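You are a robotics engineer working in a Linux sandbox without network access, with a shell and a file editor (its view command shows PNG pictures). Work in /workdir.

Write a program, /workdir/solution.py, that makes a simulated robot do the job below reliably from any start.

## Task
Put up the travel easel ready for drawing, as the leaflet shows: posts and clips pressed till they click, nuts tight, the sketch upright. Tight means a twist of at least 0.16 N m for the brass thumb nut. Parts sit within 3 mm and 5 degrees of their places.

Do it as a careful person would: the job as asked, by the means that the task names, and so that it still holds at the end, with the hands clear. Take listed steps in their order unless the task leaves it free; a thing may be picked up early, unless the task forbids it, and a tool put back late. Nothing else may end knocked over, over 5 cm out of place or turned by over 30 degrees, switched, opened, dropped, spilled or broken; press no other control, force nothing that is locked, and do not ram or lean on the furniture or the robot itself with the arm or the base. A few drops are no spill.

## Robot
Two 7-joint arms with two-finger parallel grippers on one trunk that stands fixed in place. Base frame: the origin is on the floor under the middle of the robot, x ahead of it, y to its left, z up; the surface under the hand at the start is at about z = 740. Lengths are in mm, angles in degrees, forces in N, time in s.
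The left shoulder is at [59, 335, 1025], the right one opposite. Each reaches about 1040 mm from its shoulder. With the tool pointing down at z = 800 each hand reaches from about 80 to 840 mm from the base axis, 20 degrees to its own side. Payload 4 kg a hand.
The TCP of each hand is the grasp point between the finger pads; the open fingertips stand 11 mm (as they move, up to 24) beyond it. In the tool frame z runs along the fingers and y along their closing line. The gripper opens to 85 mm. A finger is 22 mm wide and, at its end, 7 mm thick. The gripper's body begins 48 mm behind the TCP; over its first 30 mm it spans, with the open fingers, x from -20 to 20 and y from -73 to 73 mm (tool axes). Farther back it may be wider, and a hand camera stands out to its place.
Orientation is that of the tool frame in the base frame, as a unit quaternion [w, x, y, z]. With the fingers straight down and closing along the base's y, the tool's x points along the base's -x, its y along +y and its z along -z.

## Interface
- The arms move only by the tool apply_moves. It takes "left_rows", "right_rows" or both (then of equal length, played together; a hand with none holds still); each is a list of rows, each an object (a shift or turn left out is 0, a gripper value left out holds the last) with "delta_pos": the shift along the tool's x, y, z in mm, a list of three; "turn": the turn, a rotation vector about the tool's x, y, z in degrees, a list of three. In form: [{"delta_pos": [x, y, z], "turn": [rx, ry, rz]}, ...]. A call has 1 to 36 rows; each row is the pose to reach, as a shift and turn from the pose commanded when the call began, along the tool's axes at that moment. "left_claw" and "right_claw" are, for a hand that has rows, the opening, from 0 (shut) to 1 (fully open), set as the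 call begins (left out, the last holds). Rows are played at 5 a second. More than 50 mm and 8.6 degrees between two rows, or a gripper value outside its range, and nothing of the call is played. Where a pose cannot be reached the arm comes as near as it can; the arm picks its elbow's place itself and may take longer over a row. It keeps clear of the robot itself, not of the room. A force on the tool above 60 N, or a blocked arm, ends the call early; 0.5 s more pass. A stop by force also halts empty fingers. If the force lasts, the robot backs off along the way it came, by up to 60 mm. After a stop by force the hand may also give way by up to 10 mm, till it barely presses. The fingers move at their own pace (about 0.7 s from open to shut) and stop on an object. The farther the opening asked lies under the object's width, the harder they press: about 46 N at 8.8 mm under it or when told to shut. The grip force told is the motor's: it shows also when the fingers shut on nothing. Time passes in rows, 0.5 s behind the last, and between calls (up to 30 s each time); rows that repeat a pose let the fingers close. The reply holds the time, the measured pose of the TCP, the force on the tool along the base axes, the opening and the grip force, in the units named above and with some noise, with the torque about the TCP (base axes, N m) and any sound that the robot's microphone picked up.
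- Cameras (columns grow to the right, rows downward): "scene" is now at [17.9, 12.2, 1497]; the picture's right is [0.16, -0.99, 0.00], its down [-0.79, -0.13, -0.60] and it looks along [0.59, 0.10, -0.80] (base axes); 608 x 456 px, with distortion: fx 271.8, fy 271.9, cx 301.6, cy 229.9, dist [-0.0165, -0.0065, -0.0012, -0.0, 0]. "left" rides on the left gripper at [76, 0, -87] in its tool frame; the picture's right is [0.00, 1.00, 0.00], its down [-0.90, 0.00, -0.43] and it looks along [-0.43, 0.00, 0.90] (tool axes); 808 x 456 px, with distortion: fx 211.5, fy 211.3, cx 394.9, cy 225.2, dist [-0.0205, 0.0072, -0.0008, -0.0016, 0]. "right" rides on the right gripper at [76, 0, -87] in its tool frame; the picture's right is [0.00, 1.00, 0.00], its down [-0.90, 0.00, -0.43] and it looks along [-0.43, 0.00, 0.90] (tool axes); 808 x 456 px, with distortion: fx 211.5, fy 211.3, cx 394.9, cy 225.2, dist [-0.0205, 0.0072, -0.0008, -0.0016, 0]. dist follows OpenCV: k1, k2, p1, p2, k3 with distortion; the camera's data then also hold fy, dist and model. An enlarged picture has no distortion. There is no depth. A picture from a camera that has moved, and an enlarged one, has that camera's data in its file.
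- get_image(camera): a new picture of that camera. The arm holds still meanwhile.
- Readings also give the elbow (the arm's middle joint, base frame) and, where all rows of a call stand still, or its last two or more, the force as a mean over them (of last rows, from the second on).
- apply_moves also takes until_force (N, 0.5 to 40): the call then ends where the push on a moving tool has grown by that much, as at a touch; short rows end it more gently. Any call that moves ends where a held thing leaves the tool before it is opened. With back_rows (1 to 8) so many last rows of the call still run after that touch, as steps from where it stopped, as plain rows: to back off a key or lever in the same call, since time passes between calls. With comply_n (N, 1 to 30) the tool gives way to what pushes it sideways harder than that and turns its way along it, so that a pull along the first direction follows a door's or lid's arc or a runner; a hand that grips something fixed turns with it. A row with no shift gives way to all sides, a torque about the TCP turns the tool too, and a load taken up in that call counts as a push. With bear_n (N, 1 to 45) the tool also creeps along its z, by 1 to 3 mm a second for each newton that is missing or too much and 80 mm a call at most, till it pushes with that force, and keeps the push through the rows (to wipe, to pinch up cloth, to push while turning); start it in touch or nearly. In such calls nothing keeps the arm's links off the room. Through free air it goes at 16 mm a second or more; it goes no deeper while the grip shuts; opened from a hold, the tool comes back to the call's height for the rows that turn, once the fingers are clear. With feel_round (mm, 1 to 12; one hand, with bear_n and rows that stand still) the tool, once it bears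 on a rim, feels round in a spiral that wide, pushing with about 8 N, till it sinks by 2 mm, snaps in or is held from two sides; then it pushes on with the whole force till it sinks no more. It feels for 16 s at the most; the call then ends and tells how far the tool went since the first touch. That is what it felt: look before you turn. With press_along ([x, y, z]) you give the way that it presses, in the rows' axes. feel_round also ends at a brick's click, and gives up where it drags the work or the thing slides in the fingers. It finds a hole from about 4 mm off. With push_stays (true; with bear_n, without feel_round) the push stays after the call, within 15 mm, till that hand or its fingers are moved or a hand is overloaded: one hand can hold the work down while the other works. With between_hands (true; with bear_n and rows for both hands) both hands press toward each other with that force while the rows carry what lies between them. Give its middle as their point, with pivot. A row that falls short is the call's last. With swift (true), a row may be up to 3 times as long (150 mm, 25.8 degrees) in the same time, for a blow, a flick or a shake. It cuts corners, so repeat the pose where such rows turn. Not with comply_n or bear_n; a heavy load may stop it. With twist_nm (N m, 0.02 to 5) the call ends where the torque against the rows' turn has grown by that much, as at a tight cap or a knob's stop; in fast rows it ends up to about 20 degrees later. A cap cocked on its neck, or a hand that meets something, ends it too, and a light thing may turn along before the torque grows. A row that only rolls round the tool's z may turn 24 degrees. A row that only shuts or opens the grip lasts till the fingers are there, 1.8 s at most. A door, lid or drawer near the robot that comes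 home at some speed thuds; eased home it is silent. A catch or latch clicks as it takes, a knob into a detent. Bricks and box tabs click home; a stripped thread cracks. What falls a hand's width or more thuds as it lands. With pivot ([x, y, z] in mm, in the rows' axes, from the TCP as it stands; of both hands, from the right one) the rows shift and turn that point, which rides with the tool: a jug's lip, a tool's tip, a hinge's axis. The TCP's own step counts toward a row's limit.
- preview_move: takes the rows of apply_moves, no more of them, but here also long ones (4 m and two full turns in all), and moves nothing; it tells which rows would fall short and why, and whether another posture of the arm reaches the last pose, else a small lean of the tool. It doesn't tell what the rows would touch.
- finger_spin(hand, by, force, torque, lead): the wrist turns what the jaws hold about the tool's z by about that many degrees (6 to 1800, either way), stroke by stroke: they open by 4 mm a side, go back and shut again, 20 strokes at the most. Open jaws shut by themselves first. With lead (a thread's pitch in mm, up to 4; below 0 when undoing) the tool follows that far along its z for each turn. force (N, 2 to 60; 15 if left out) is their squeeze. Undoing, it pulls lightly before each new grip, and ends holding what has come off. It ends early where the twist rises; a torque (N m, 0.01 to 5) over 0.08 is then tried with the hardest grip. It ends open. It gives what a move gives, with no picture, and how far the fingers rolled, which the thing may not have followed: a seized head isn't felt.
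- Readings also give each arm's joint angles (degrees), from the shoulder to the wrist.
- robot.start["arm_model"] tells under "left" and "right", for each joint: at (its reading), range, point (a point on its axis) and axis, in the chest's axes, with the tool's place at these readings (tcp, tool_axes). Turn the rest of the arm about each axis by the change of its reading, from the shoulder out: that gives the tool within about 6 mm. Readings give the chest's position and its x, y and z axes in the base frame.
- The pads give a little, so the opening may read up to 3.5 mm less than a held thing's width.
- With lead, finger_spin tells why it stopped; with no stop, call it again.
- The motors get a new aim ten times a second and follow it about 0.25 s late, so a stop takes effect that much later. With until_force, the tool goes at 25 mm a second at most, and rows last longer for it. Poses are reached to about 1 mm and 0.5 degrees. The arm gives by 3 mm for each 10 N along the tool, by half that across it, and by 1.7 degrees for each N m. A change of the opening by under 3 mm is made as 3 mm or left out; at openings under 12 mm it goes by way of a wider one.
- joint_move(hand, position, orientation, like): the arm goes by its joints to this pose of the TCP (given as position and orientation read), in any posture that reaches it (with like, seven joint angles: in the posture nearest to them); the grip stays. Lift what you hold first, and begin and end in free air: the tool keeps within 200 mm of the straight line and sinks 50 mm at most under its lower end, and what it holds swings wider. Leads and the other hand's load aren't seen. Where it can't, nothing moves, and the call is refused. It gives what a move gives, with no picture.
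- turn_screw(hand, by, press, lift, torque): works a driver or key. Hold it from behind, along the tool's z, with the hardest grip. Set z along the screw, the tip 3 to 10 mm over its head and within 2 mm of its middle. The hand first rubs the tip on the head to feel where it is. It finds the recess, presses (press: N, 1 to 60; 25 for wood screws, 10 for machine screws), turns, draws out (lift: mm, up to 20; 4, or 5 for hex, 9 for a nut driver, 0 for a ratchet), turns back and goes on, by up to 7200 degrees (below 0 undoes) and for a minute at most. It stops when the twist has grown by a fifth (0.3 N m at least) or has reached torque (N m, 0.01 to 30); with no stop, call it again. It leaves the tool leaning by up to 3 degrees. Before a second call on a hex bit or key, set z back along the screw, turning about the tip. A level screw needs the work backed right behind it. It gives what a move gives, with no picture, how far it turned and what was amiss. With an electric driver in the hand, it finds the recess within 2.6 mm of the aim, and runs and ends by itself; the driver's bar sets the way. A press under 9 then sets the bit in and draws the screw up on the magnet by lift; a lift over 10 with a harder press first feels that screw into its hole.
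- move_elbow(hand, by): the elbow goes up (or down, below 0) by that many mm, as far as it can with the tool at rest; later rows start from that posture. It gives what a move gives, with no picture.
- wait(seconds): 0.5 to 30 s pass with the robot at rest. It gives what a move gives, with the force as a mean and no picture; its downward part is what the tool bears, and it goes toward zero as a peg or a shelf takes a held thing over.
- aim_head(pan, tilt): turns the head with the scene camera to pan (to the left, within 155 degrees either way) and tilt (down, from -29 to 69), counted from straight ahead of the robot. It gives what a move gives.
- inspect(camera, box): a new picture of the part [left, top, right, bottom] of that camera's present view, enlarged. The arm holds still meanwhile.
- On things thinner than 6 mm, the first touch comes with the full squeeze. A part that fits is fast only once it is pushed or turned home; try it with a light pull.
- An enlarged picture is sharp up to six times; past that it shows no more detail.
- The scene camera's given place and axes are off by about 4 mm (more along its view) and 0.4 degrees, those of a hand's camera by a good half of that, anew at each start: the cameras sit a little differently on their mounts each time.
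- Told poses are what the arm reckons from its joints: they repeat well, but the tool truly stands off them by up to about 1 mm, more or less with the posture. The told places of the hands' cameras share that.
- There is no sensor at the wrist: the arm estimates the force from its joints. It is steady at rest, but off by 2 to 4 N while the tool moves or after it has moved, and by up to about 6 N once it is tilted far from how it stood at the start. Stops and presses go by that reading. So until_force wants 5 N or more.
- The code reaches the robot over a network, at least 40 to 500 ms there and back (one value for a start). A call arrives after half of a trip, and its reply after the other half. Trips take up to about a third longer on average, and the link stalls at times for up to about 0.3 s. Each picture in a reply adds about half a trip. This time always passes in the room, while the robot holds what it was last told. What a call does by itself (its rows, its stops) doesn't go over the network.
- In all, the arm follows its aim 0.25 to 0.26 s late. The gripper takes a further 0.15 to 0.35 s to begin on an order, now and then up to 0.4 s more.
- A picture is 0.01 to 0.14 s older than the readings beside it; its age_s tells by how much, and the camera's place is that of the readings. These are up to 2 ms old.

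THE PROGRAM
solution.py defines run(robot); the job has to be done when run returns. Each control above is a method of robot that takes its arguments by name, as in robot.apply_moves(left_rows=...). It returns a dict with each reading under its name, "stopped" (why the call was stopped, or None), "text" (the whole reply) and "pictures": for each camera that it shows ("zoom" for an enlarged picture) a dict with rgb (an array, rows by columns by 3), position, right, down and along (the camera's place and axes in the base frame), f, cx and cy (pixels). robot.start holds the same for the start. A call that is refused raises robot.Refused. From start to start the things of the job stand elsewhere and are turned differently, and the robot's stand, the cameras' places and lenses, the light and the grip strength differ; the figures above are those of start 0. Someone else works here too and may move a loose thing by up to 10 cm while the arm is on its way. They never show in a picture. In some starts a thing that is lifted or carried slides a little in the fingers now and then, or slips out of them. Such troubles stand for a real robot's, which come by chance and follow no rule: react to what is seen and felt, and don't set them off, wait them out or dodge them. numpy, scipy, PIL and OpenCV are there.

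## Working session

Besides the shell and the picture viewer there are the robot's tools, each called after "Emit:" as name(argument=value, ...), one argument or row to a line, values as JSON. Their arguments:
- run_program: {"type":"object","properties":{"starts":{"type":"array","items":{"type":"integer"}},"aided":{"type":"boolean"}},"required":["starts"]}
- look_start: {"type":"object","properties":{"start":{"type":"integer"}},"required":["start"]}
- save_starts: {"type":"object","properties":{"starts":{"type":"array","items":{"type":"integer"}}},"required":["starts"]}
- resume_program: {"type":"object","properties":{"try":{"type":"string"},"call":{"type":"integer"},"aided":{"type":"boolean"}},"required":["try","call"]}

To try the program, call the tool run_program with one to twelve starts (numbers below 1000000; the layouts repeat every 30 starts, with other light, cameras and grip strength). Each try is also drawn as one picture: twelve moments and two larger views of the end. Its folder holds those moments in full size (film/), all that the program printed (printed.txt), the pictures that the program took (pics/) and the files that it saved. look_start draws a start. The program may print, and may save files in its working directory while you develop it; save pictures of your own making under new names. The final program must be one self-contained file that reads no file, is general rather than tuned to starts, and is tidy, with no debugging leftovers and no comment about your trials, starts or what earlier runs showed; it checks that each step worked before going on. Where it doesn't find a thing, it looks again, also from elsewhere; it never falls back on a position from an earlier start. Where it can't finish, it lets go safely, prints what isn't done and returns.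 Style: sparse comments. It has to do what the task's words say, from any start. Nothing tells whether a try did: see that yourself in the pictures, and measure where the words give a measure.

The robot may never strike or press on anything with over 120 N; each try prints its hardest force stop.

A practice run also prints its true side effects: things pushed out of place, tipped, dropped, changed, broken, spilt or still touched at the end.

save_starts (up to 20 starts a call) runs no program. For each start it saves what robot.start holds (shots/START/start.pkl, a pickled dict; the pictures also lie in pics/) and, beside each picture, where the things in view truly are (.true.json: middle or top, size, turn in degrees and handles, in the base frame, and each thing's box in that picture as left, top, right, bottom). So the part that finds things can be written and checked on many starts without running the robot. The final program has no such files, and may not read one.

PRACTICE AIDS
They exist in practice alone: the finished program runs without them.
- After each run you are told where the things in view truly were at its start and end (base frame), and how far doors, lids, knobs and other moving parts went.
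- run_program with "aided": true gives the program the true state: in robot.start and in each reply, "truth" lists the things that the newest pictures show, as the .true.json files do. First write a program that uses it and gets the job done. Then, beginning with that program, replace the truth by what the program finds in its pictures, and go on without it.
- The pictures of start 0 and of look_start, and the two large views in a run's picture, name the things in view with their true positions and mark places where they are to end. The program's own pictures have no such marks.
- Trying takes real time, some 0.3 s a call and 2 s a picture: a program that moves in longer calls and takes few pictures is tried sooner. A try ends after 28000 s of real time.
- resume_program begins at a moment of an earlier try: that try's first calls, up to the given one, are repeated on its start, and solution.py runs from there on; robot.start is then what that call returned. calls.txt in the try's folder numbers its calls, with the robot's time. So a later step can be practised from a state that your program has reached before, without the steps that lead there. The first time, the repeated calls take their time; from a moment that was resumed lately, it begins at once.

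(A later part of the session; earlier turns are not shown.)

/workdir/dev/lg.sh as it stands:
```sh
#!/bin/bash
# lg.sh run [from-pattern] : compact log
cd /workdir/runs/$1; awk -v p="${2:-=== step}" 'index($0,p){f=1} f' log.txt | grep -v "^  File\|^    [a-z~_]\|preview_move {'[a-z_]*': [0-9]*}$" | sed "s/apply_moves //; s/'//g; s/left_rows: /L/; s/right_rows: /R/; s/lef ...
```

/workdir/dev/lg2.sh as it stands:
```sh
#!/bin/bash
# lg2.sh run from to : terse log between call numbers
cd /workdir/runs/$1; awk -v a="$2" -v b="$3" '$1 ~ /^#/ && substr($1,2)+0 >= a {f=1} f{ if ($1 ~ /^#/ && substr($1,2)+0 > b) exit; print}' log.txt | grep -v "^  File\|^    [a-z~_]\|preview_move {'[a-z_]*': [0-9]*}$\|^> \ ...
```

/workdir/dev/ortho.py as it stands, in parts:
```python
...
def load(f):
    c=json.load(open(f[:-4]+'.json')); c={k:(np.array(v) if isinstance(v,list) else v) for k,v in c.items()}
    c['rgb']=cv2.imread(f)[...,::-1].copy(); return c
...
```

View /workdir/runs/020_start0/film.png

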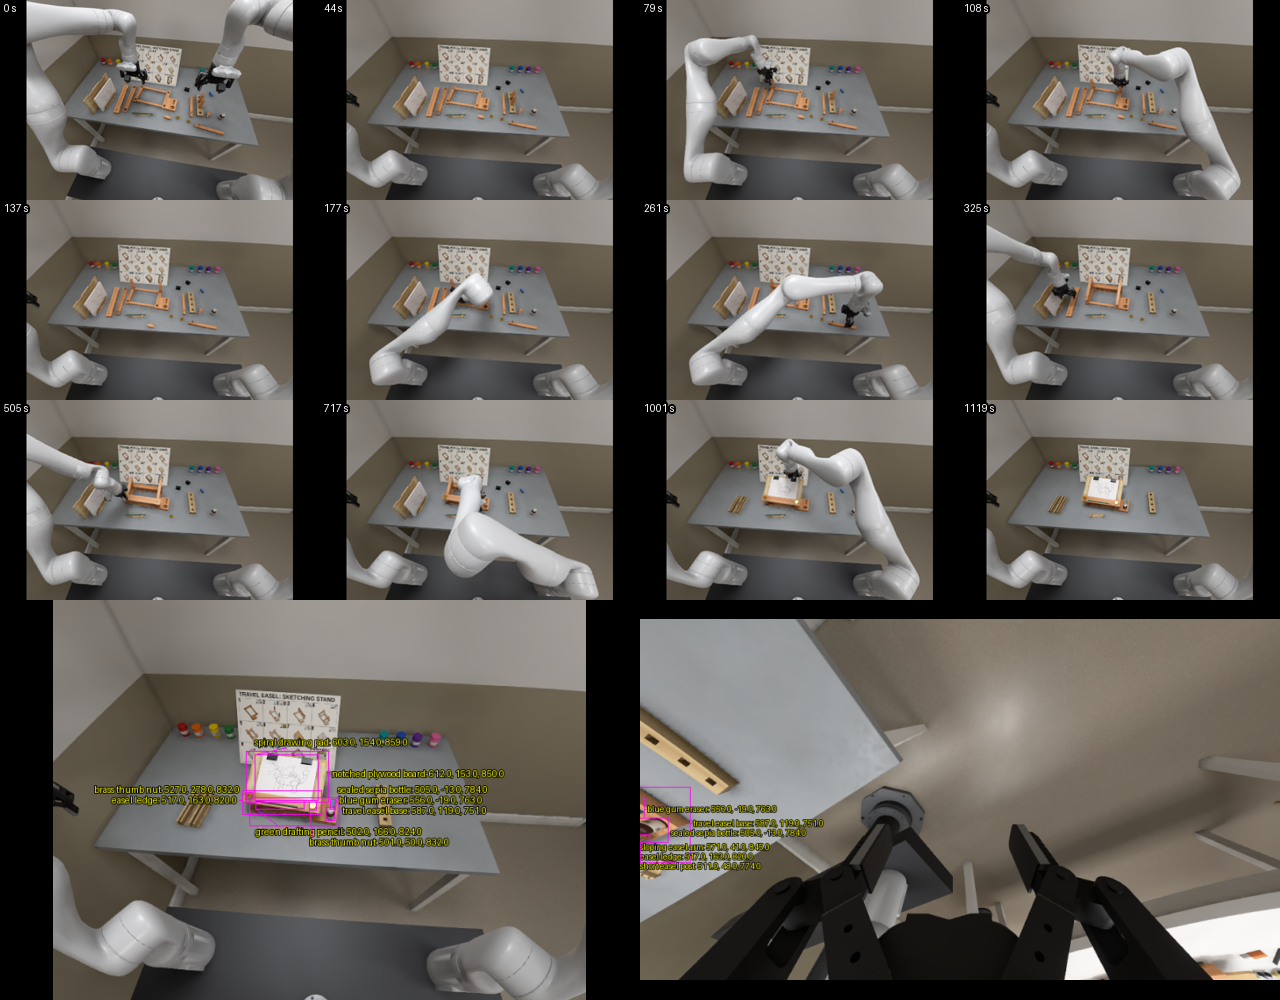

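```bash
cd /workdir/dev && ./lg.sh 020_start0 "=== step 13" 260 | sed -n 22,130p | grep -v "^> \|fits" | cut -c1-200 | head -70
```

```text
   #322 {R2} t959 p[589.4,-348.4,770.9] F[1.4,-2.1,0.6] w40.0 g45.2 j[-53,91,-62,63,7,74,110]
   #323 {R8, until_force: 6} t961 p[590.1,-348.0,763.6] F[-0.1,-1.5,2.6] w40.0 g45.5 j[-53,92,-62,62,7,74,111]
     feel left 2.2
   #324 {R1, claw: 0.59} t962 p[590.2,-347.8,761.6] F[0.8,-1.7,-1.3] w50.0 g0.0 j[-53,92,-62,62,8,74,112]
   #325 {R6} t964 p[591.1,-412.0,789.7] F[0.8,-1.3,-0.5] w50.0 g0.0 j[-54,91,-64,53,8,85,112]
   plan clip at [ 590. -332.  750.] cost 1.0 0.0s [(0, 2, R, 90, 0.2, 0.8)]
   #327 {R21, claw: 1.0} t969 p[589.8,-354.4,833.6] F[0.9,-2.1,-0.3] w85.2 g0.0 j[-17,45,-9,84,-11,55,-43]
   #328 {R6, claw: 1.0} t971 p[590.5,-343.5,841.5] F[2.3,-0.9,1.3] w85.2 g0.1 j[-2,42,5,85,-12,54,-77]
   #330 {R5, claw: 0.59} t973 p[589.2,-338.9,804.5] F[-1.0,-2.5,-0.1] w50.0 g0.1 j[-2,45,5,87,-12,49,-77]
   #331 {R13, until_force: 9} t976 p[590.3,-336.5,772.9] F[1.3,-3.0,1.9] w50.0 g0.1 j[-2,48,4,88,-11,45,-78]
     feel left 0.5
   #332 {R1, claw: 0.0} t978 p[590.1,-336.6,772.8] F[0.2,-2.5,0.1] w40.0 g45.9 j[-2,48,4,88,-11,45,-78]
   #333 {R5} t980 p[590.4,-335.9,807.8] F[0.0,-0.7,0.4] w40.0 g46.3 j[-1,45,4,87,-11,49,-78]
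     took True [-3.3  0.  23.6] r[  0.2  -0.3 -89.9]
   #335 {R21} t985 p[715.5,79.9,930.4] F[-0.2,-0.8,0.9] w40.0 g45.6 j[38,59,-2,38,20,66,-49]
     held [-3.2  0.  22.9] r[  0.    0.  -90.1]
     easel [599.5 156.5 740. ] r[  0.   -0.  -95.2]
   #337 {R2} t987 p[696.1,82.5,922.9] F[0.9,-0.5,-0.8] w40.0 g45.8 j[40,56,-1,43,20,64,-52]
   #338 {R15, until_force: 8} t991 p[678.7,84.0,914.2] F[0.7,-3.2,2.2] w40.0 g45.6 j[41,55,0,49,21,61,-54]
     feel left 0.4
   #339 {R1, claw: 0.59} t992 p[678.6,83.9,913.1] F[0.4,-0.1,0.8] w50.0 g0.1 j[41,55,0,49,21,61,-54]
   #340 {R2} t993 p[692.6,83.2,919.5] F[0.2,-0.9,-0.6] w50.0 g0.1 j[40,56,-1,44,20,63,-52]
   #341 {R2, claw: 0.16} t995 p[693.8,82.1,915.2] F[-1.0,0.5,-0.6] w14.0 g0.0 j[40,57,-1,44,20,62,-52]
   #342 {R9, until_force: 7} t997 p[682.1,83.7,909.9] F[4.9,-0.8,0.7] w14.0 g0.1 j[41,55,0,49,21,60,-54]
     feel left 3.8
   #343 {R6, bear_n: 8.81, press_along: [-1.0, 0.01, -0.01]} t999 p[680.5,82.8,910.1] F[8.3,-2.3,2.2] w14.0 g0.5 j[41,55,0,50,21,59,-55]
   #344 {R6, bear_n: 12.81, press_along: [-1.0, 0.01, -0.01]} t1001 p[675.9,81.9,909.8] F[7.9,-1.3,4.2] w14.0 g0.4 j[42,54,0,52,22,58,-56]
   #345 {R6, bear_n: 16.81, press_along: [-1.0, 0.02, -0.01]} t1003 p[669.6,82.0,909.6] F[11.5,-4.8,7.1] w14.0 g0.0 j[42,53,1,54,22,57,-57]
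   #346 {R6, bear_n: 1.0, press_along: [-1.0, 0.02, -0.02]} t1005 p[672.8,85.4,905.0] F[0.6,-1.9,-0.1] w14.0 g0.1 j[42,55,0,51,21,59,-55]
   #347 {R2} t1006 p[679.8,83.8,908.7] F[0.7,-1.1,-0.7] w14.0 g0.0 j[41,55,0,49,21,60,-54]
   #348 {R6} t1008 p[650.5,87.8,972.4] F[0.4,-1.2,0.1] w14.0 g0.0 j[43,49,0,49,20,66,-54]
     easel [589.1 155.8 739.7] r[  0.1  -0.1 -96.4]
     check [ 0.4  1.8 -0.4 -0.8 -0.1  0. ] 0.94 0.93
=== step 14 the eraser call 349 real 1301
   plan eraser at [ 710. -309.  740.] cost 0.0 0.0s [(0, 1, R, 0, 0.0, 0.0)]
   #351 {R19, claw: 1.0} t1014 p[709.9,-310.1,849.7] F[0.1,0.0,1.6] w84.8 g0.0 j[-10,61,-33,50,30,76,96]
   #353 {R5, claw: 0.59} t1016 p[705.1,-313.7,810.0] F[-1.9,0.3,-1.0] w50.0 g0.2 j[-11,62,-32,55,30,70,95]
   #354 {R12, until_force: 9} t1019 p[705.3,-313.3,779.2] F[-0.1,-1.5,-0.8] w50.0 g0.1 j[-11,64,-32,57,31,66,94]
     feel left 0.5
   #355 {R1, claw: 0.42} t1021 p[705.3,-313.3,779.6] F[-0.3,-1.5,-0.3] w39.2 g11.9 j[-11,64,-32,57,31,66,94]
   #356 {R5} t1022 p[705.2,-313.5,814.4] F[0.9,-0.1,-0.4] w39.2 g12.0 j[-11,62,-32,55,30,70,94]
     took True [-0.2 -0.3 39.6] r[  -0.3 -179.8   -0.6]
   #358 {R15} t1026 p[553.8,-19.0,815.5] F[1.0,-1.8,-0.2] w39.2 g12.2 j[20,53,-25,73,24,60,35]
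     held [-0.3 -0.1 39.8] r[  -0.3 -179.9   -0.5]
     easel [588.7 155.6 740.2] r[  0.2  -0.1 -96.2]
   #360 {R2} t1028 p[553.9,-17.5,805.8] F[0.6,-2.8,0.1] w39.2 g12.1 j[20,53,-25,74,24,58,35]
   #361 {R15, until_force: 8} t1031 p[554.2,-18.2,789.4] F[0.4,-1.4,1.7] w39.2 g12.4 j[20,54,-25,75,24,56,35] STOP stopped in row 12 (right hand): the force on the tool changed by as much as was asked
     feel left 9.6
   #362 {R1, claw: 0.58} t1033 p[554.2,-18.1,789.4] F[0.8,-0.9,0.9] w49.6 g0.1 j[20,54,-25,75,24,56,35]
   #363 {R6} t1034 p[553.9,-18.4,859.2] F[0.2,0.3,1.0] w49.6 g0.0 j[19,49,-26,71,22,64,37]
     easel [589.3 155.8 740.2] r[  0.1   0.  -96.3]
     check [-0.3 -0.5  1.1 -0.2  0.  -0.1] 1.0 0.64
=== step 15 the bottle call 364 real 1332
   plan bottle at [ 496. -355.  740.] cost 0.0 0.1s [(0, 3, R, 0, 0.0, 0.0)]
   #366 {R11, claw: 1.0} t1039 p[495.0,-355.2,860.2] F[0.7,-0.3,1.7] w85.2 g0.1 j[-23,34,-29,103,21,48,67]
   #368 {R5, claw: 0.46} t1041 p[492.2,-359.3,820.3] F[-1.2,-1.5,0.5] w39.2 g0.1 j[-22,37,-26,106,24,42,65]
   #369 {R12, until_force: 9} t1045 p[493.4,-360.5,789.3] F[-1.2,-0.4,0.9] w39.2 g0.1 j[-21,40,-24,107,26,37,64]
     feel left 0.4
   #370 {R1, claw: 0.29} t1046 p[493.5,-360.5,789.5] F[-1.3,-0.4,1.0] w28.8 g17.4 j[-21,40,-24,107,26,37,64]
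   #371 {R5} t1048 p[493.4,-360.2,824.5] F[1.4,1.6,0.1] w28.8 g17.1 j[-22,37,-27,106,23,42,66]
     took True [ 0.4 -0.1 49.5] r[127.4 127.1   0.4]
   #373 {R15} t1052 p[502.3,-13.2,824.8] F[1.1,-2.7,-0.5] w28.8 g17.6 j[25,46,-19,83,17,54,5]
     held [ 0.6 -0.2 49.2] r[-127.2 -126.9   -0.5]
     easel [588.4 156.5 740.9] r[  0.2   0.  -96.1]
   #375 {R2} t1054 p[503.2,-13.6,815.1] F[-0.6,-2.1,-0.2] w28.8 g17.3 j[25,47,-19,83,17,53,5]
   #376 {R15, until_force: 8} t1057 p[503.3,-13.0,797.4] F[1.7,-0.9,-0.1] w28.8 g17.2 j[26,48,-18,84,18,50,4] STOP stopped in row 13 (right hand): the force on the tool changed by as much as was asked
     feel left 7.8
   #377 {R1, claw: 0.46} t1058 p[503.3,-12.9,797.4] F[1.6,-0.5,-0.4] w38.8 g0.0 j[26,48,-18,84,18,50,4]
   #378 {R6} t1060 p[502.9,-12.1,867.0] F[1.6,-0.7,-1.4] w38.8 g0.1 j[25,43,-20,80,16,59,6]
     easel [588.7 156.3 740.5] r[  0.1  -0.1 -96.1]
```

```bash
cd /workdir/dev && grep -n "=== step\|^!\|refused" ../runs/020_start24/log.txt | cut -c1-220 | head -40; python3 - <<'E'
import pickle
d=pickle.load(open('/workdir/shots/0/start.pkl','rb'))
import pprint
m=d['arm_model']
print(type(m), m.keys())
for k in ('left','right'):
    print(k); pprint.pprint(m[k],width=200)
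E
```

```text
35:=== step 0 the left tall post call 20 real 68
78:=== step 1 the right tall post call 43 real 99
114:=== step 2 the left short post call 60 real 126
154:=== step 3 the right short post call 80 real 155
228:! insert: the left hand stopped short: None
344:=== step 4 the rail call 194 real 362
384:=== step 5 the left arm call 215 real 393
419:=== step 6 the right arm call 230 real 420
461:=== step 7 the ledge call 253 real 458
496:=== step 8 the left nut call 269 real 484
523:   refused joint_move joint_move was refused: it found no way there; nothing moved
524:! insert: joint_move was refused: it found no way there; nothing moved
564:   refused joint_move joint_move was refused: it found no way there; nothing moved
565:! insert: joint_move was refused: it found no way there; nothing moved
604:   refused joint_move joint_move was refused: it found no way there; nothing moved
605:! insert: joint_move was refused: it found no way there; nothing moved
644:   refused joint_move joint_move was refused: it found no way there; nothing moved
645:! insert: joint_move was refused: it found no way there; nothing moved
684:   refused joint_move joint_move was refused: it found no way there; nothing moved
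685:! insert: joint_move was refused: it found no way there; nothing moved
724:   refused joint_move joint_move was refused: it found no way there; nothing moved
725:! insert: joint_move was refused: it found no way there; nothing moved
<class 'dict'> dict_keys(['left', 'right'])
left
{'at': [-10.16, 25.14, -35.78, 86.69, 15.06, 73.04, 152.53],
 'axis': [[0.0, 0.0, -1.0], [-0.1763, 0.9843, 0.0], [0.4182, 0.0749, 0.9053], [0.378, 0.8919, -0.2484], [0.8488, -0.441, -0.2918], [0.4611, 0.8874, 0.0001], [0.0, 0.0001, -1.0]],
 'point': [[60.0, 330.0, -128.4], [59.1, 335.3, 0.0], [145.9, 357.3, 190.4], [231.5, 367.4, 382.5], [406.0, 269.8, 323.2], [495.8, 222.9, 292.3], [495.7, 222.8, 124.9]],
 'range': [[-175.0, 175.0], [-126.0, 126.0], [-175.0, 175.0], [2.0, 145.0], [-175.0, 175.0], [-117.0, 117.0], [-175.0, 175.0]],
 'slides': [False, False, False, False, False, False, False],
 'tcp': [495.7, 222.8, -17.2],
 'tool_axes': [[-1.0, -0.0003, 0.0], [-0.0003, 1.0, 0.0001], [0.0, 0.0001, -1.0]]}
right
{'at': [-8.64, 17.68, -45.01, 84.05, 12.49, 83.46, 143.73],
 'axis': [[0.0, 0.0, 1.0], [0.1502, 0.9887, 0.0], [-0.3002, 0.0456, -0.9528], [-0.5599, 0.8002, 0.2148], [-0.7992, -0.59, 0.1148], [-0.594, 0.8045, 0.0], [0.0007, 0.0006, 1.0]],
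 'point': [[60.0, -330.0, -128.4], [59.2, -335.3, 0.0], [121.4, -351.2, 200.4], [181.0, -355.7, 402.3], [344.0, -227.6, 379.7], [428.6, -165.0, 367.5], [428.3, -164.9, 200.1]],
 'range': [[-175.0, 175.0], [-126.0, 126.0], [-175.0, 175.0], [2.0, 145.0], [-175.0, 175.0], [-117.0, 117.0], [-175.0, 175.0]],
 'slides': [False, False, False, False, False, False, False],
 'tcp': [428.2, -165.0, 58.0],
 'tool_axes': [[-1.0, -0.0029, 0.0007], [-0.0029, 1.0, -0.0006], [-0.0007, -0.0006, -1.0]]}
```

```bash
cd /workdir/runs; head -c 1500 020_start24/calls.txt; echo; ls 020_start24 | grep -v "^look\|^v0\|^state"; grep -h "preview_move.*short" 020_*/log.txt | cut -c1-520 | head -8
```

```text
1 0.3 s inspect
2 0.5 s inspect
3 0.7 s preview_move
4 5.7 s apply_moves
5 8.0 s apply_moves
6 8.9 s move_elbow
7 9.0 s preview_move
8 13.8 s apply_moves
9 14.9 s aim_head
10 15.0 s inspect
11 15.1 s inspect
12 15.2 s inspect
13 15.4 s inspect
14 15.5 s inspect
15 15.6 s inspect
16 41.0 s preview_move
17 45.8 s apply_moves
18 46.8 s apply_moves
19 47.7 s apply_moves
20 47.8 s inspect
21 48.9 s preview_move
22 53.6 s apply_moves
23 54.6 s apply_moves
24 55.6 s apply_moves
25 56.5 s move_elbow
26 56.6 s preview_move
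27 59.7 s apply_moves
28 59.8 s inspect
29 62.1 s apply_moves
30 65.3 s apply_moves
31 66.5 s apply_moves
32 68.0 s apply_moves
33 68.2 s preview_move
34 72.2 s apply_moves
35 72.3 s inspect
36 73.4 s apply_moves
37 76.7 s apply_moves
38 78.5 s apply_moves
39 80.3 s apply_moves
40 82.1 s apply_moves
41 83.3 s apply_moves
42 85.0 s apply_moves
43 85.1 s inspect
44 85.6 s preview_move
45 89.7 s apply_moves
46 89.8 s inspect
47 92.1 s apply_moves
48 95.3 s apply_moves
49 96.7 s apply_moves
50 98.3 s apply_moves
51 98.5 s preview_move
52 102.5 s apply_moves
53 102.5 s inspect
54 103.8 s apply_moves
55 107.3 s apply_moves
56 109.1 s apply_moves
57 110.8 s apply_moves
58 112.0 s apply_moves
59 113.8 s apply_moves
60 113.9 s inspect
61 114.6 s preview_move
62 119.0 s apply_moves
63 119.2 s preview_move
64 124.1 s apply_moves
65 125.5 s apply_moves
66 125.6 s inspect
67 128.0 s apply_moves
68 131.3 s apply_moves
69 132.7 s apply_moves
70 134.2 s apply_moves
71 134.5 s previ
calls.txt
film
film.png
log.txt
pics
printed.txt
solution.py
   #235 preview_move {'left_rows': 24} | left hand would fall short: row 18, 19, 20, 21, 22, 23, 24 (row 18: joint 1 at its end (1 is at the shoulder); short by 29.0 mm and 1.0 degrees; another posture of the arm reaches the last pose)
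   #281 preview_move {'right_rows': 18} | right hand would fall short: row 9, 10, 11, 12, 13, 14, 15, 16, 17, 18 (row 9: joint 1 at its end (1 is at the shoulder); short by 18.0 mm and 2.0 degrees; another posture of the arm reaches the last pose)
   #282 preview_move {'right_rows': 21} | right hand would fall short: row 10, 11, 12, 13, 14, 15, 16, 17, 18, 19, 20, 21 (row 10: joint 1 at its end (1 is at the shoulder); short by 14.0 mm and 1.0 degrees; another posture of the arm reaches the last pose)
   #283 preview_move {'right_rows': 23} | right hand would fall short: row 11, 12, 13, 14, 15, 16, 17, 18, 19, 20, 21, 22, 23 (row 11: joint 1 at its end (1 is at the shoulder); short by 21.0 mm and 2.0 degrees; another posture of the arm reaches the last pose)
   #285 preview_move {'right_rows': 18} | right hand would fall short: row 9, 10, 11, 12, 13, 14, 15, 16, 17, 18 (row 9: joint 1 at its end (1 is at the shoulder); short by 18.0 mm and 2.0 degrees; another posture of the arm reaches the last pose)
   #286 preview_move {'right_rows': 21} | right hand would fall short: row 10, 11, 12, 13, 14, 15, 16, 17, 18, 19, 20, 21 (row 10: joint 1 at its end (1 is at the shoulder); short by 18.0 mm and 2.0 degrees; another posture of the arm reaches the last pose)
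   #287 preview_move {'right_rows': 23} | right hand would fall short: row 11, 12, 13, 14, 15, 16, 17, 18, 19, 20, 21, 22, 23 (row 11: joint 1 at its end (1 is at the shoulder); short by 21.0 mm and 2.0 degrees; another posture of the arm reaches the last pose)
   #314 preview_move {'right_rows': 18} | right hand would fall short: row 9, 10, 11, 12, 13, 14, 15, 16, 17, 18 (row 9: joint 1 at its end (1 is at the shoulder); short by 15.0 mm and 1.0 degrees; another posture of the arm reaches the last pose)
```

```bash
cd /workdir/dev && ./lg2.sh 020_start24 86 150 170 j | grep -v "fits\|held\|feel left\|took" | sed 's/ F\[[-0-9.,]*\]//; s/ w[0-9.]* g[0-9.]*//' | head -75
```

```text
#86 {L1, claw: 0.0} p[250.6,-83.5,768.6] j[70,42,7,105,-8,34,-14]
#87 {L5} p[250.8,-83.6,803.3] j[70,38,8,104,-8,39,-14]
> lay_down left 
#89 {L21} p[575.3,126.9,815.5] j[44,51,42,82,-37,60,-84]
#90 {L3} p[574.8,127.5,782.6] j[43,54,40,84,-38,56,-83]
#92 {L2} p[575.0,127.2,777.1] j[43,54,40,84,-39,56,-83]
#93 {L8, until_force: 6} p[574.9,126.6,768.7] j[43,55,39,84,-39,55,-83]
#94 {L1, claw: 0.35} p[575.1,126.6,767.4] j[42,56,39,84,-39,55,-83]
#95 {L6} p[574.7,126.6,837.8] j[44,50,42,81,-35,63,-86]
plan short post at [575. 141. 750.] cost 6.1 0.1s [(0, 4, R, 45, 1.1, 2.5), (4, 1, L, 0, 0.0, 0.0)]
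> take right short post  
#97 {L20, claw: 1.0} p[290.4,679.5,1009.8] j[-23,20,46,94,-15,71,42]
#98 move_elbow {hand: left, by: 250} p[290.2,679.4,1010.0] j[-29,19,38,94,-12,71,39] | left hand out of reach, approached as far as the arm ca
#100 {R21, claw: 1.0} p[561.5,26.5,886.2] j[-8,52,-42,88,-14,35,78]
#101 {R5, claw: 1.0} p[574.7,61.2,814.8] j[-5,63,-44,85,-11,27,85]
#103 {R5, claw: 0.35} p[576.3,89.5,788.1] j[-1,67,-43,82,-10,26,84]
#104 {R13, until_force: 9} p[575.7,111.5,765.5] j[2,70,-42,80,-10,24,84]
#105 {R1, claw: 0.0} p[575.7,111.4,765.7] j[2,70,-42,80,-10,23,84]
#106 {R5} p[575.5,110.9,799.9] j[2,66,-42,80,-10,26,82]
#108 {R17} p[350.8,-56.1,823.3] j[61,56,3,79,19,86,24]
easel [420.4  45.1 739.9] r[  0.    0.1 -89.9]
#110 {R2} p[352.6,-54.6,812.0] j[61,57,3,78,20,85,23]
#111 {R13, until_force: 8} p[352.3,-54.1,795.0] j[61,59,3,78,20,84,22]
#112 {R1, claw: 0.35} p[352.3,-54.2,795.1] j[61,59,3,78,20,84,22]
#113 {R6} p[351.6,-4.3,844.3] j[63,59,3,66,18,96,24]
plan short post at [352. -70. 765.] cost 0.0 0.1s [(0, 1, L, 0, 0.0, 0.0)]
> take left short post  
#115 {R20, claw: 1.0} p[291.4,-679.5,1011.7] j[-16,23,58,94,-20,74,48]
#116 move_elbow {hand: right, by: 250} p[291.4,-679.3,1011.8] j[-34,18,30,94,-9,71,36] | right hand out of reach, approached as far as the arm c
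#118 {L21, claw: 1.0} p[335.3,123.7,909.7] j[23,16,-16,116,5,48,83]
#119 {L2} p[336.5,124.6,903.1] j[24,17,-16,117,6,47,82]
#120 {L9, claw: 1.0} p[352.9,-69.9,865.3] j[37,39,-28,91,21,55,108]
#122 {L5, claw: 0.35} p[351.2,-70.2,826.8] j[38,42,-25,94,22,49,108]
#123 {L13, until_force: 9} p[352.1,-69.2,795.4] j[39,45,-24,95,24,46,106]
#124 {L1, claw: 0.0} p[352.1,-69.3,795.5] j[39,45,-24,95,24,46,106]
#125 {L5} p[352.4,-68.6,830.5] j[38,42,-26,93,22,50,108]
#126 {L21} p[351.9,-69.7,825.6] j[19,90,-108,93,89,108,175] | left hand out of reach, approached as far as the arm can: row 15 (row 15: joint 7
! insert: the left hand stopped short: None
> lay_down left  
#128 {L18} p[352.3,-69.6,830.6] j[16,76,-91,92,77,91,71]
#130 {L2} p[351.2,-70.0,825.6] j[17,77,-91,92,77,91,71]
#131 {L12, until_force: 6} p[351.5,-69.6,807.4] j[16,78,-89,94,79,89,70] STOP  6 (left hand): touch; the commanded pose now lies on the rows l
#132 {L1, claw: 0.35} p[351.6,-69.7,807.5] j[16,78,-89,94,79,89,70]
#133 {L6} p[350.4,-70.1,878.0] j[17,71,-93,90,72,93,73]
> find_lost 
#135 {L21, claw: 1.0} p[303.3,484.7,977.8] j[-89,55,-114,116,49,92,-12]
#136 {L2} p[305.8,486.0,975.8] j[-88,55,-113,116,49,92,-12]
#137 {L9, claw: 1.0} p[291.3,679.7,1008.9] j[-102,54,-99,92,54,96,-25]
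#138 move_elbow {hand: left, by: 250} p[291.8,679.8,1009.5] j[-82,20,-35,92,12,70,15] | left hand out of reach, approached as far as the arm c
#139 aim_head {pan: 4, tilt: 53}
plan short post at [346. -64. 776.] cost 0.0 0.1s [(0, 1, L, 0, 0.0, 0.0)]
> take left short post  
#147 {L21, claw: 1.0} p[345.9,-65.2,885.1] j[26,42,-47,92,34,60,-81]
#148 {L2} p[344.9,-62.7,876.2] j[26,42,-46,93,35,60,-81]
plan short post at [358. -71. 776.] cost 0.0 0.1s [(0, 1, L, 0, 0.0, 0.0)]
> take left short post  
```

```bash
cd /workdir/dev && ./lg2.sh 020_start24 195 280 170 j | grep "^#" | grep -v "until_force\|bear_n\|{[LR][1-6][,}]" | sed 's/ F\[[-0-9.,]*\]//; s/ w[0-9.]* g[0-9.]*//; s/|.*//' | head -50
```

```text
#196 {L21, claw: 1.0} p[293.0,679.9,1007.8] j[78,-27,117,95,25,73,4]
#199 move_elbow {hand: left, by: 250} p[291.1,678.3,1009.9] j[110,-17,167,94,4,70,26] 
#201 {R21, claw: 1.0} p[389.0,-7.7,881.4] j[28,33,-24,97,17,53,71]
#202 {R9, claw: 1.0} p[423.9,226.7,834.9] j[47,64,-32,45,30,77,116]
#209 {R20} p[487.0,70.8,904.8] j[36,46,-15,66,11,70,38]
#217 {R18, claw: 1.0} p[443.1,-243.0,837.3] j[17,28,6,114,-4,38,-9]
#224 {R17} p[400.9,161.6,870.7] j[75,42,15,84,18,45,-78]
#232 {R21, claw: 1.0} p[299.6,-603.1,1002.6] j[72,-18,110,106,18,67,4]
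#234 move_elbow {hand: right, by: 250} p[290.3,-679.6,1010.4] j[87,-21,134,94,16,72,14] 
#235 preview_move {L24} 
#237 {L21, claw: 1.0} p[398.4,-75.5,919.6] j[78,43,53,83,-36,71,-29]
#239 {L7, claw: 1.0} p[396.8,-189.7,836.9] j[76,58,47,64,-41,73,-36]
#246 {L10} p[392.8,-68.0,869.9] j[96,41,52,105,-21,33,-38]
#255 {L16, claw: 1.0} p[463.1,294.0,834.7] j[34,35,42,113,-32,45,26]
#262 {L20} p[319.8,15.1,871.8] j[93,24,34,125,22,23,10]
#271 {L21, claw: 1.0} p[291.7,679.4,1009.4] j[73,-36,100,95,37,80,-8]
#273 move_elbow {hand: left, by: 250} p[291.2,679.4,1010.6] j[92,-20,141,94,13,70,17] 
#275 {R18, claw: 1.0} p[561.8,-167.8,836.2] j[170,-50,134,87,40,60,-19]
```

```bash
cd /workdir/dev && grep -h "finger_spin\|left the tool\|heard" ../runs/020_start0/log.txt ../runs/019_start1/log.txt | sed "s/'//g; s/ j\[[-0-9,]*\]//" | cut -c1-520 | head -16; grep -h "check \[" ../runs/020_*/log.txt | awk '{$1="";print}' | tr '\n' ';' | cut -c1-2500
```

```text
   #32 apply_moves {left_rows: 6, bear_n: 16.0, press_along: [-0.27, -0.01, 0.96]} t76 p[689.0,263.9,839.3] F[-6.9,-0.3,15.3] w20.0 g45.6 | heard: snap
   #52 apply_moves {right_rows: 6, bear_n: 24.9, press_along: [-0.25, 0.0, 0.97]} t112 p[657.6,33.4,838.7] F[-9.5,-7.0,24.8] w20.0 g45.4 | heard: snap
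   #90 apply_moves {left_rows: 6, bear_n: 26.3, press_along: [-0.88, 0.0, 0.48]} t176 p[550.3,259.1,785.2] F[-4.8,-3.3,25.4] w20.0 g46.2 | heard: snap
   #110 apply_moves {right_rows: 6, bear_n: 17.4, press_along: [-0.87, -0.01, 0.5]} t213 p[523.2,30.4,786.1] F[-0.7,-3.9,17.1] w20.0 g45.7 | heard: snap
   #197 finger_spin {hand: left, by: 1800, lead: 1, torque: 0.22} t433 p[531.7,277.3,853.5] F[-1.1,-1.9,-0.3] w34.0 g0.1 | fingers rolled: 950.0 / strokes: 6
   #198 finger_spin {hand: left, by: 1800, lead: 1, torque: 0.22} t505 p[532.6,275.3,852.8] F[-0.6,-1.7,-0.6] w34.4 g0.1 | fingers rolled: 900.0 / strokes: 6
   #199 finger_spin {hand: left, by: 1800, lead: 1, torque: 0.22} t552 p[533.3,277.3,853.4] F[-0.7,-2.0,-1.0] w34.4 g0.0 STOP the twist at the wrist rose to the torque asked for | fingers rolled: 310.0 / strokes: 5 / stopped: the twist at the wrist rose to the torque asked for
   #218 finger_spin {hand: right, by: 1800, lead: 1, torque: 0.22} t646 p[505.4,48.3,853.7] F[1.5,-0.4,0.3] w34.0 g0.1 | fingers rolled: 840.0 / strokes: 6
   #219 finger_spin {hand: right, by: 1800, lead: 1, torque: 0.22} t717 p[505.8,48.6,852.7] F[-0.5,0.1,0.8] w34.0 g0.0 | fingers rolled: 900.0 / strokes: 6
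   #220 finger_spin {hand: right, by: 1800, lead: 1, torque: 0.22} t769 p[506.0,49.1,853.6] F[-0.1,-0.9,1.7] w34.4 g0.0 STOP the twist at the wrist rose to the torque asked for | fingers rolled: 438.0 / strokes: 5 / stopped: the twist at the wrist rose to the torque asked for
   #212 finger_spin {hand: left, by: 1800, lead: 1, torque: 0.22} t506 p[570.9,17.6,854.6] F[1.2,0.4,1.0] w36.0 g0.1 | fingers rolled: 970.0 / strokes: 6
   #213 finger_spin {hand: left, by: 1800, lead: 1, torque: 0.22} t578 p[571.5,18.4,853.6] F[2.2,0.5,1.8] w36.0 g0.1 | fingers rolled: 900.0 / strokes: 6
   #214 finger_spin {hand: left, by: 1800, lead: 1, torque: 0.22} t617 p[571.3,17.5,852.4] F[0.0,-0.3,2.2] w36.0 g0.2 STOP the twist at the wrist rose to the torque asked for | fingers rolled: 296.0 / strokes: 4 / stopped: the twist at the wrist rose to the torque asked for
 [-0.2 -0.2 -0.3 0. 0.5 -0.5] 0.99 0.98; [-0.1 -0.2 -0.4 -0.2 -0.1 0.1] 0.85 0.98; [-0.4 -0.1 -0.2 -0. -0.1 0.4] 0.9 0.98; [-0.4 0.1 -0.2 0.1 -0.2 -0. ] 0.87 0.97; [-0.6 -0.2 0. -0. -0.1 -0.1] 1.0 0.99; [ 0.2 0.4 0.1 -0.4 0.2 0. ] 0.98 0.94; [ 0.1 -0. -0.3 -0.5 0. -0.1] 1.0 0.95; [ 0.2 -0.8 0.4 -0.1 0.3 -0.1] 0.99 1.0; [-0.1 0.6 0.5 -0.5 -0.1 0. ] 0.92 0.97; [ 0.9 -1.1 1.5 -0. 0. 0. ] 0.96 0.93; [-0.2 -0.4 0.3 -0.1 0. -0.3] 0.77 1.0; [ 1.1 0.1 -0.9 -0.1 -0.2 0. ] 0.96 0.93; [ 0.1 0.3 1.2 -1. -0. 0.3] 0.98 0.96; [ 0.4 1.8 -0.4 -0.8 -0.1 0. ] 0.94 0.93; [-0.3 -0.5 1.1 -0.2 0. -0.1] 1.0 0.64; [-0.2 0.4 -0.2 0. -0. -0.1] 0.9 0.53; [-0.4 -1. 0.1 -0. 0.7 0.9] 0.63 0.56; [ 0.2 -0. -0.3 -0.1 -0.1 0.1] 0.98 0.98; [ 0.1 -0.3 -0.5 -0.4 0.1 -0.4] 0.95 0.98; [-0.6 -0.1 -0.3 0. -0.1 0.2] 1.0 0.99; [-0. -0.4 0.1 -0.1 0. 0. ] 0.96 0.99; [-0. -0.5 0. -0.1 0. -0.1] 0.96 0.98; [-0.7 -0.1 -0. 0. -0.1 0.1] 0.93 1.0; [ 0.1 -0.2 0. -1.1 -0.3 0.5] 0.88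 0.99; [ 0.2 0.4 0. -0.1 0.3 0.1] 1.0 0.98; [-0.2 0.2 0.4 -0.3 0.1 -0. ] 1.0 0.94; [ 0. -0.4 -0. -0.3 0.2 -0.1] 1.0 0.91; [ 0.3 -1.2 0. 0.1 0.3 0.1] 0.99 0.65;
```

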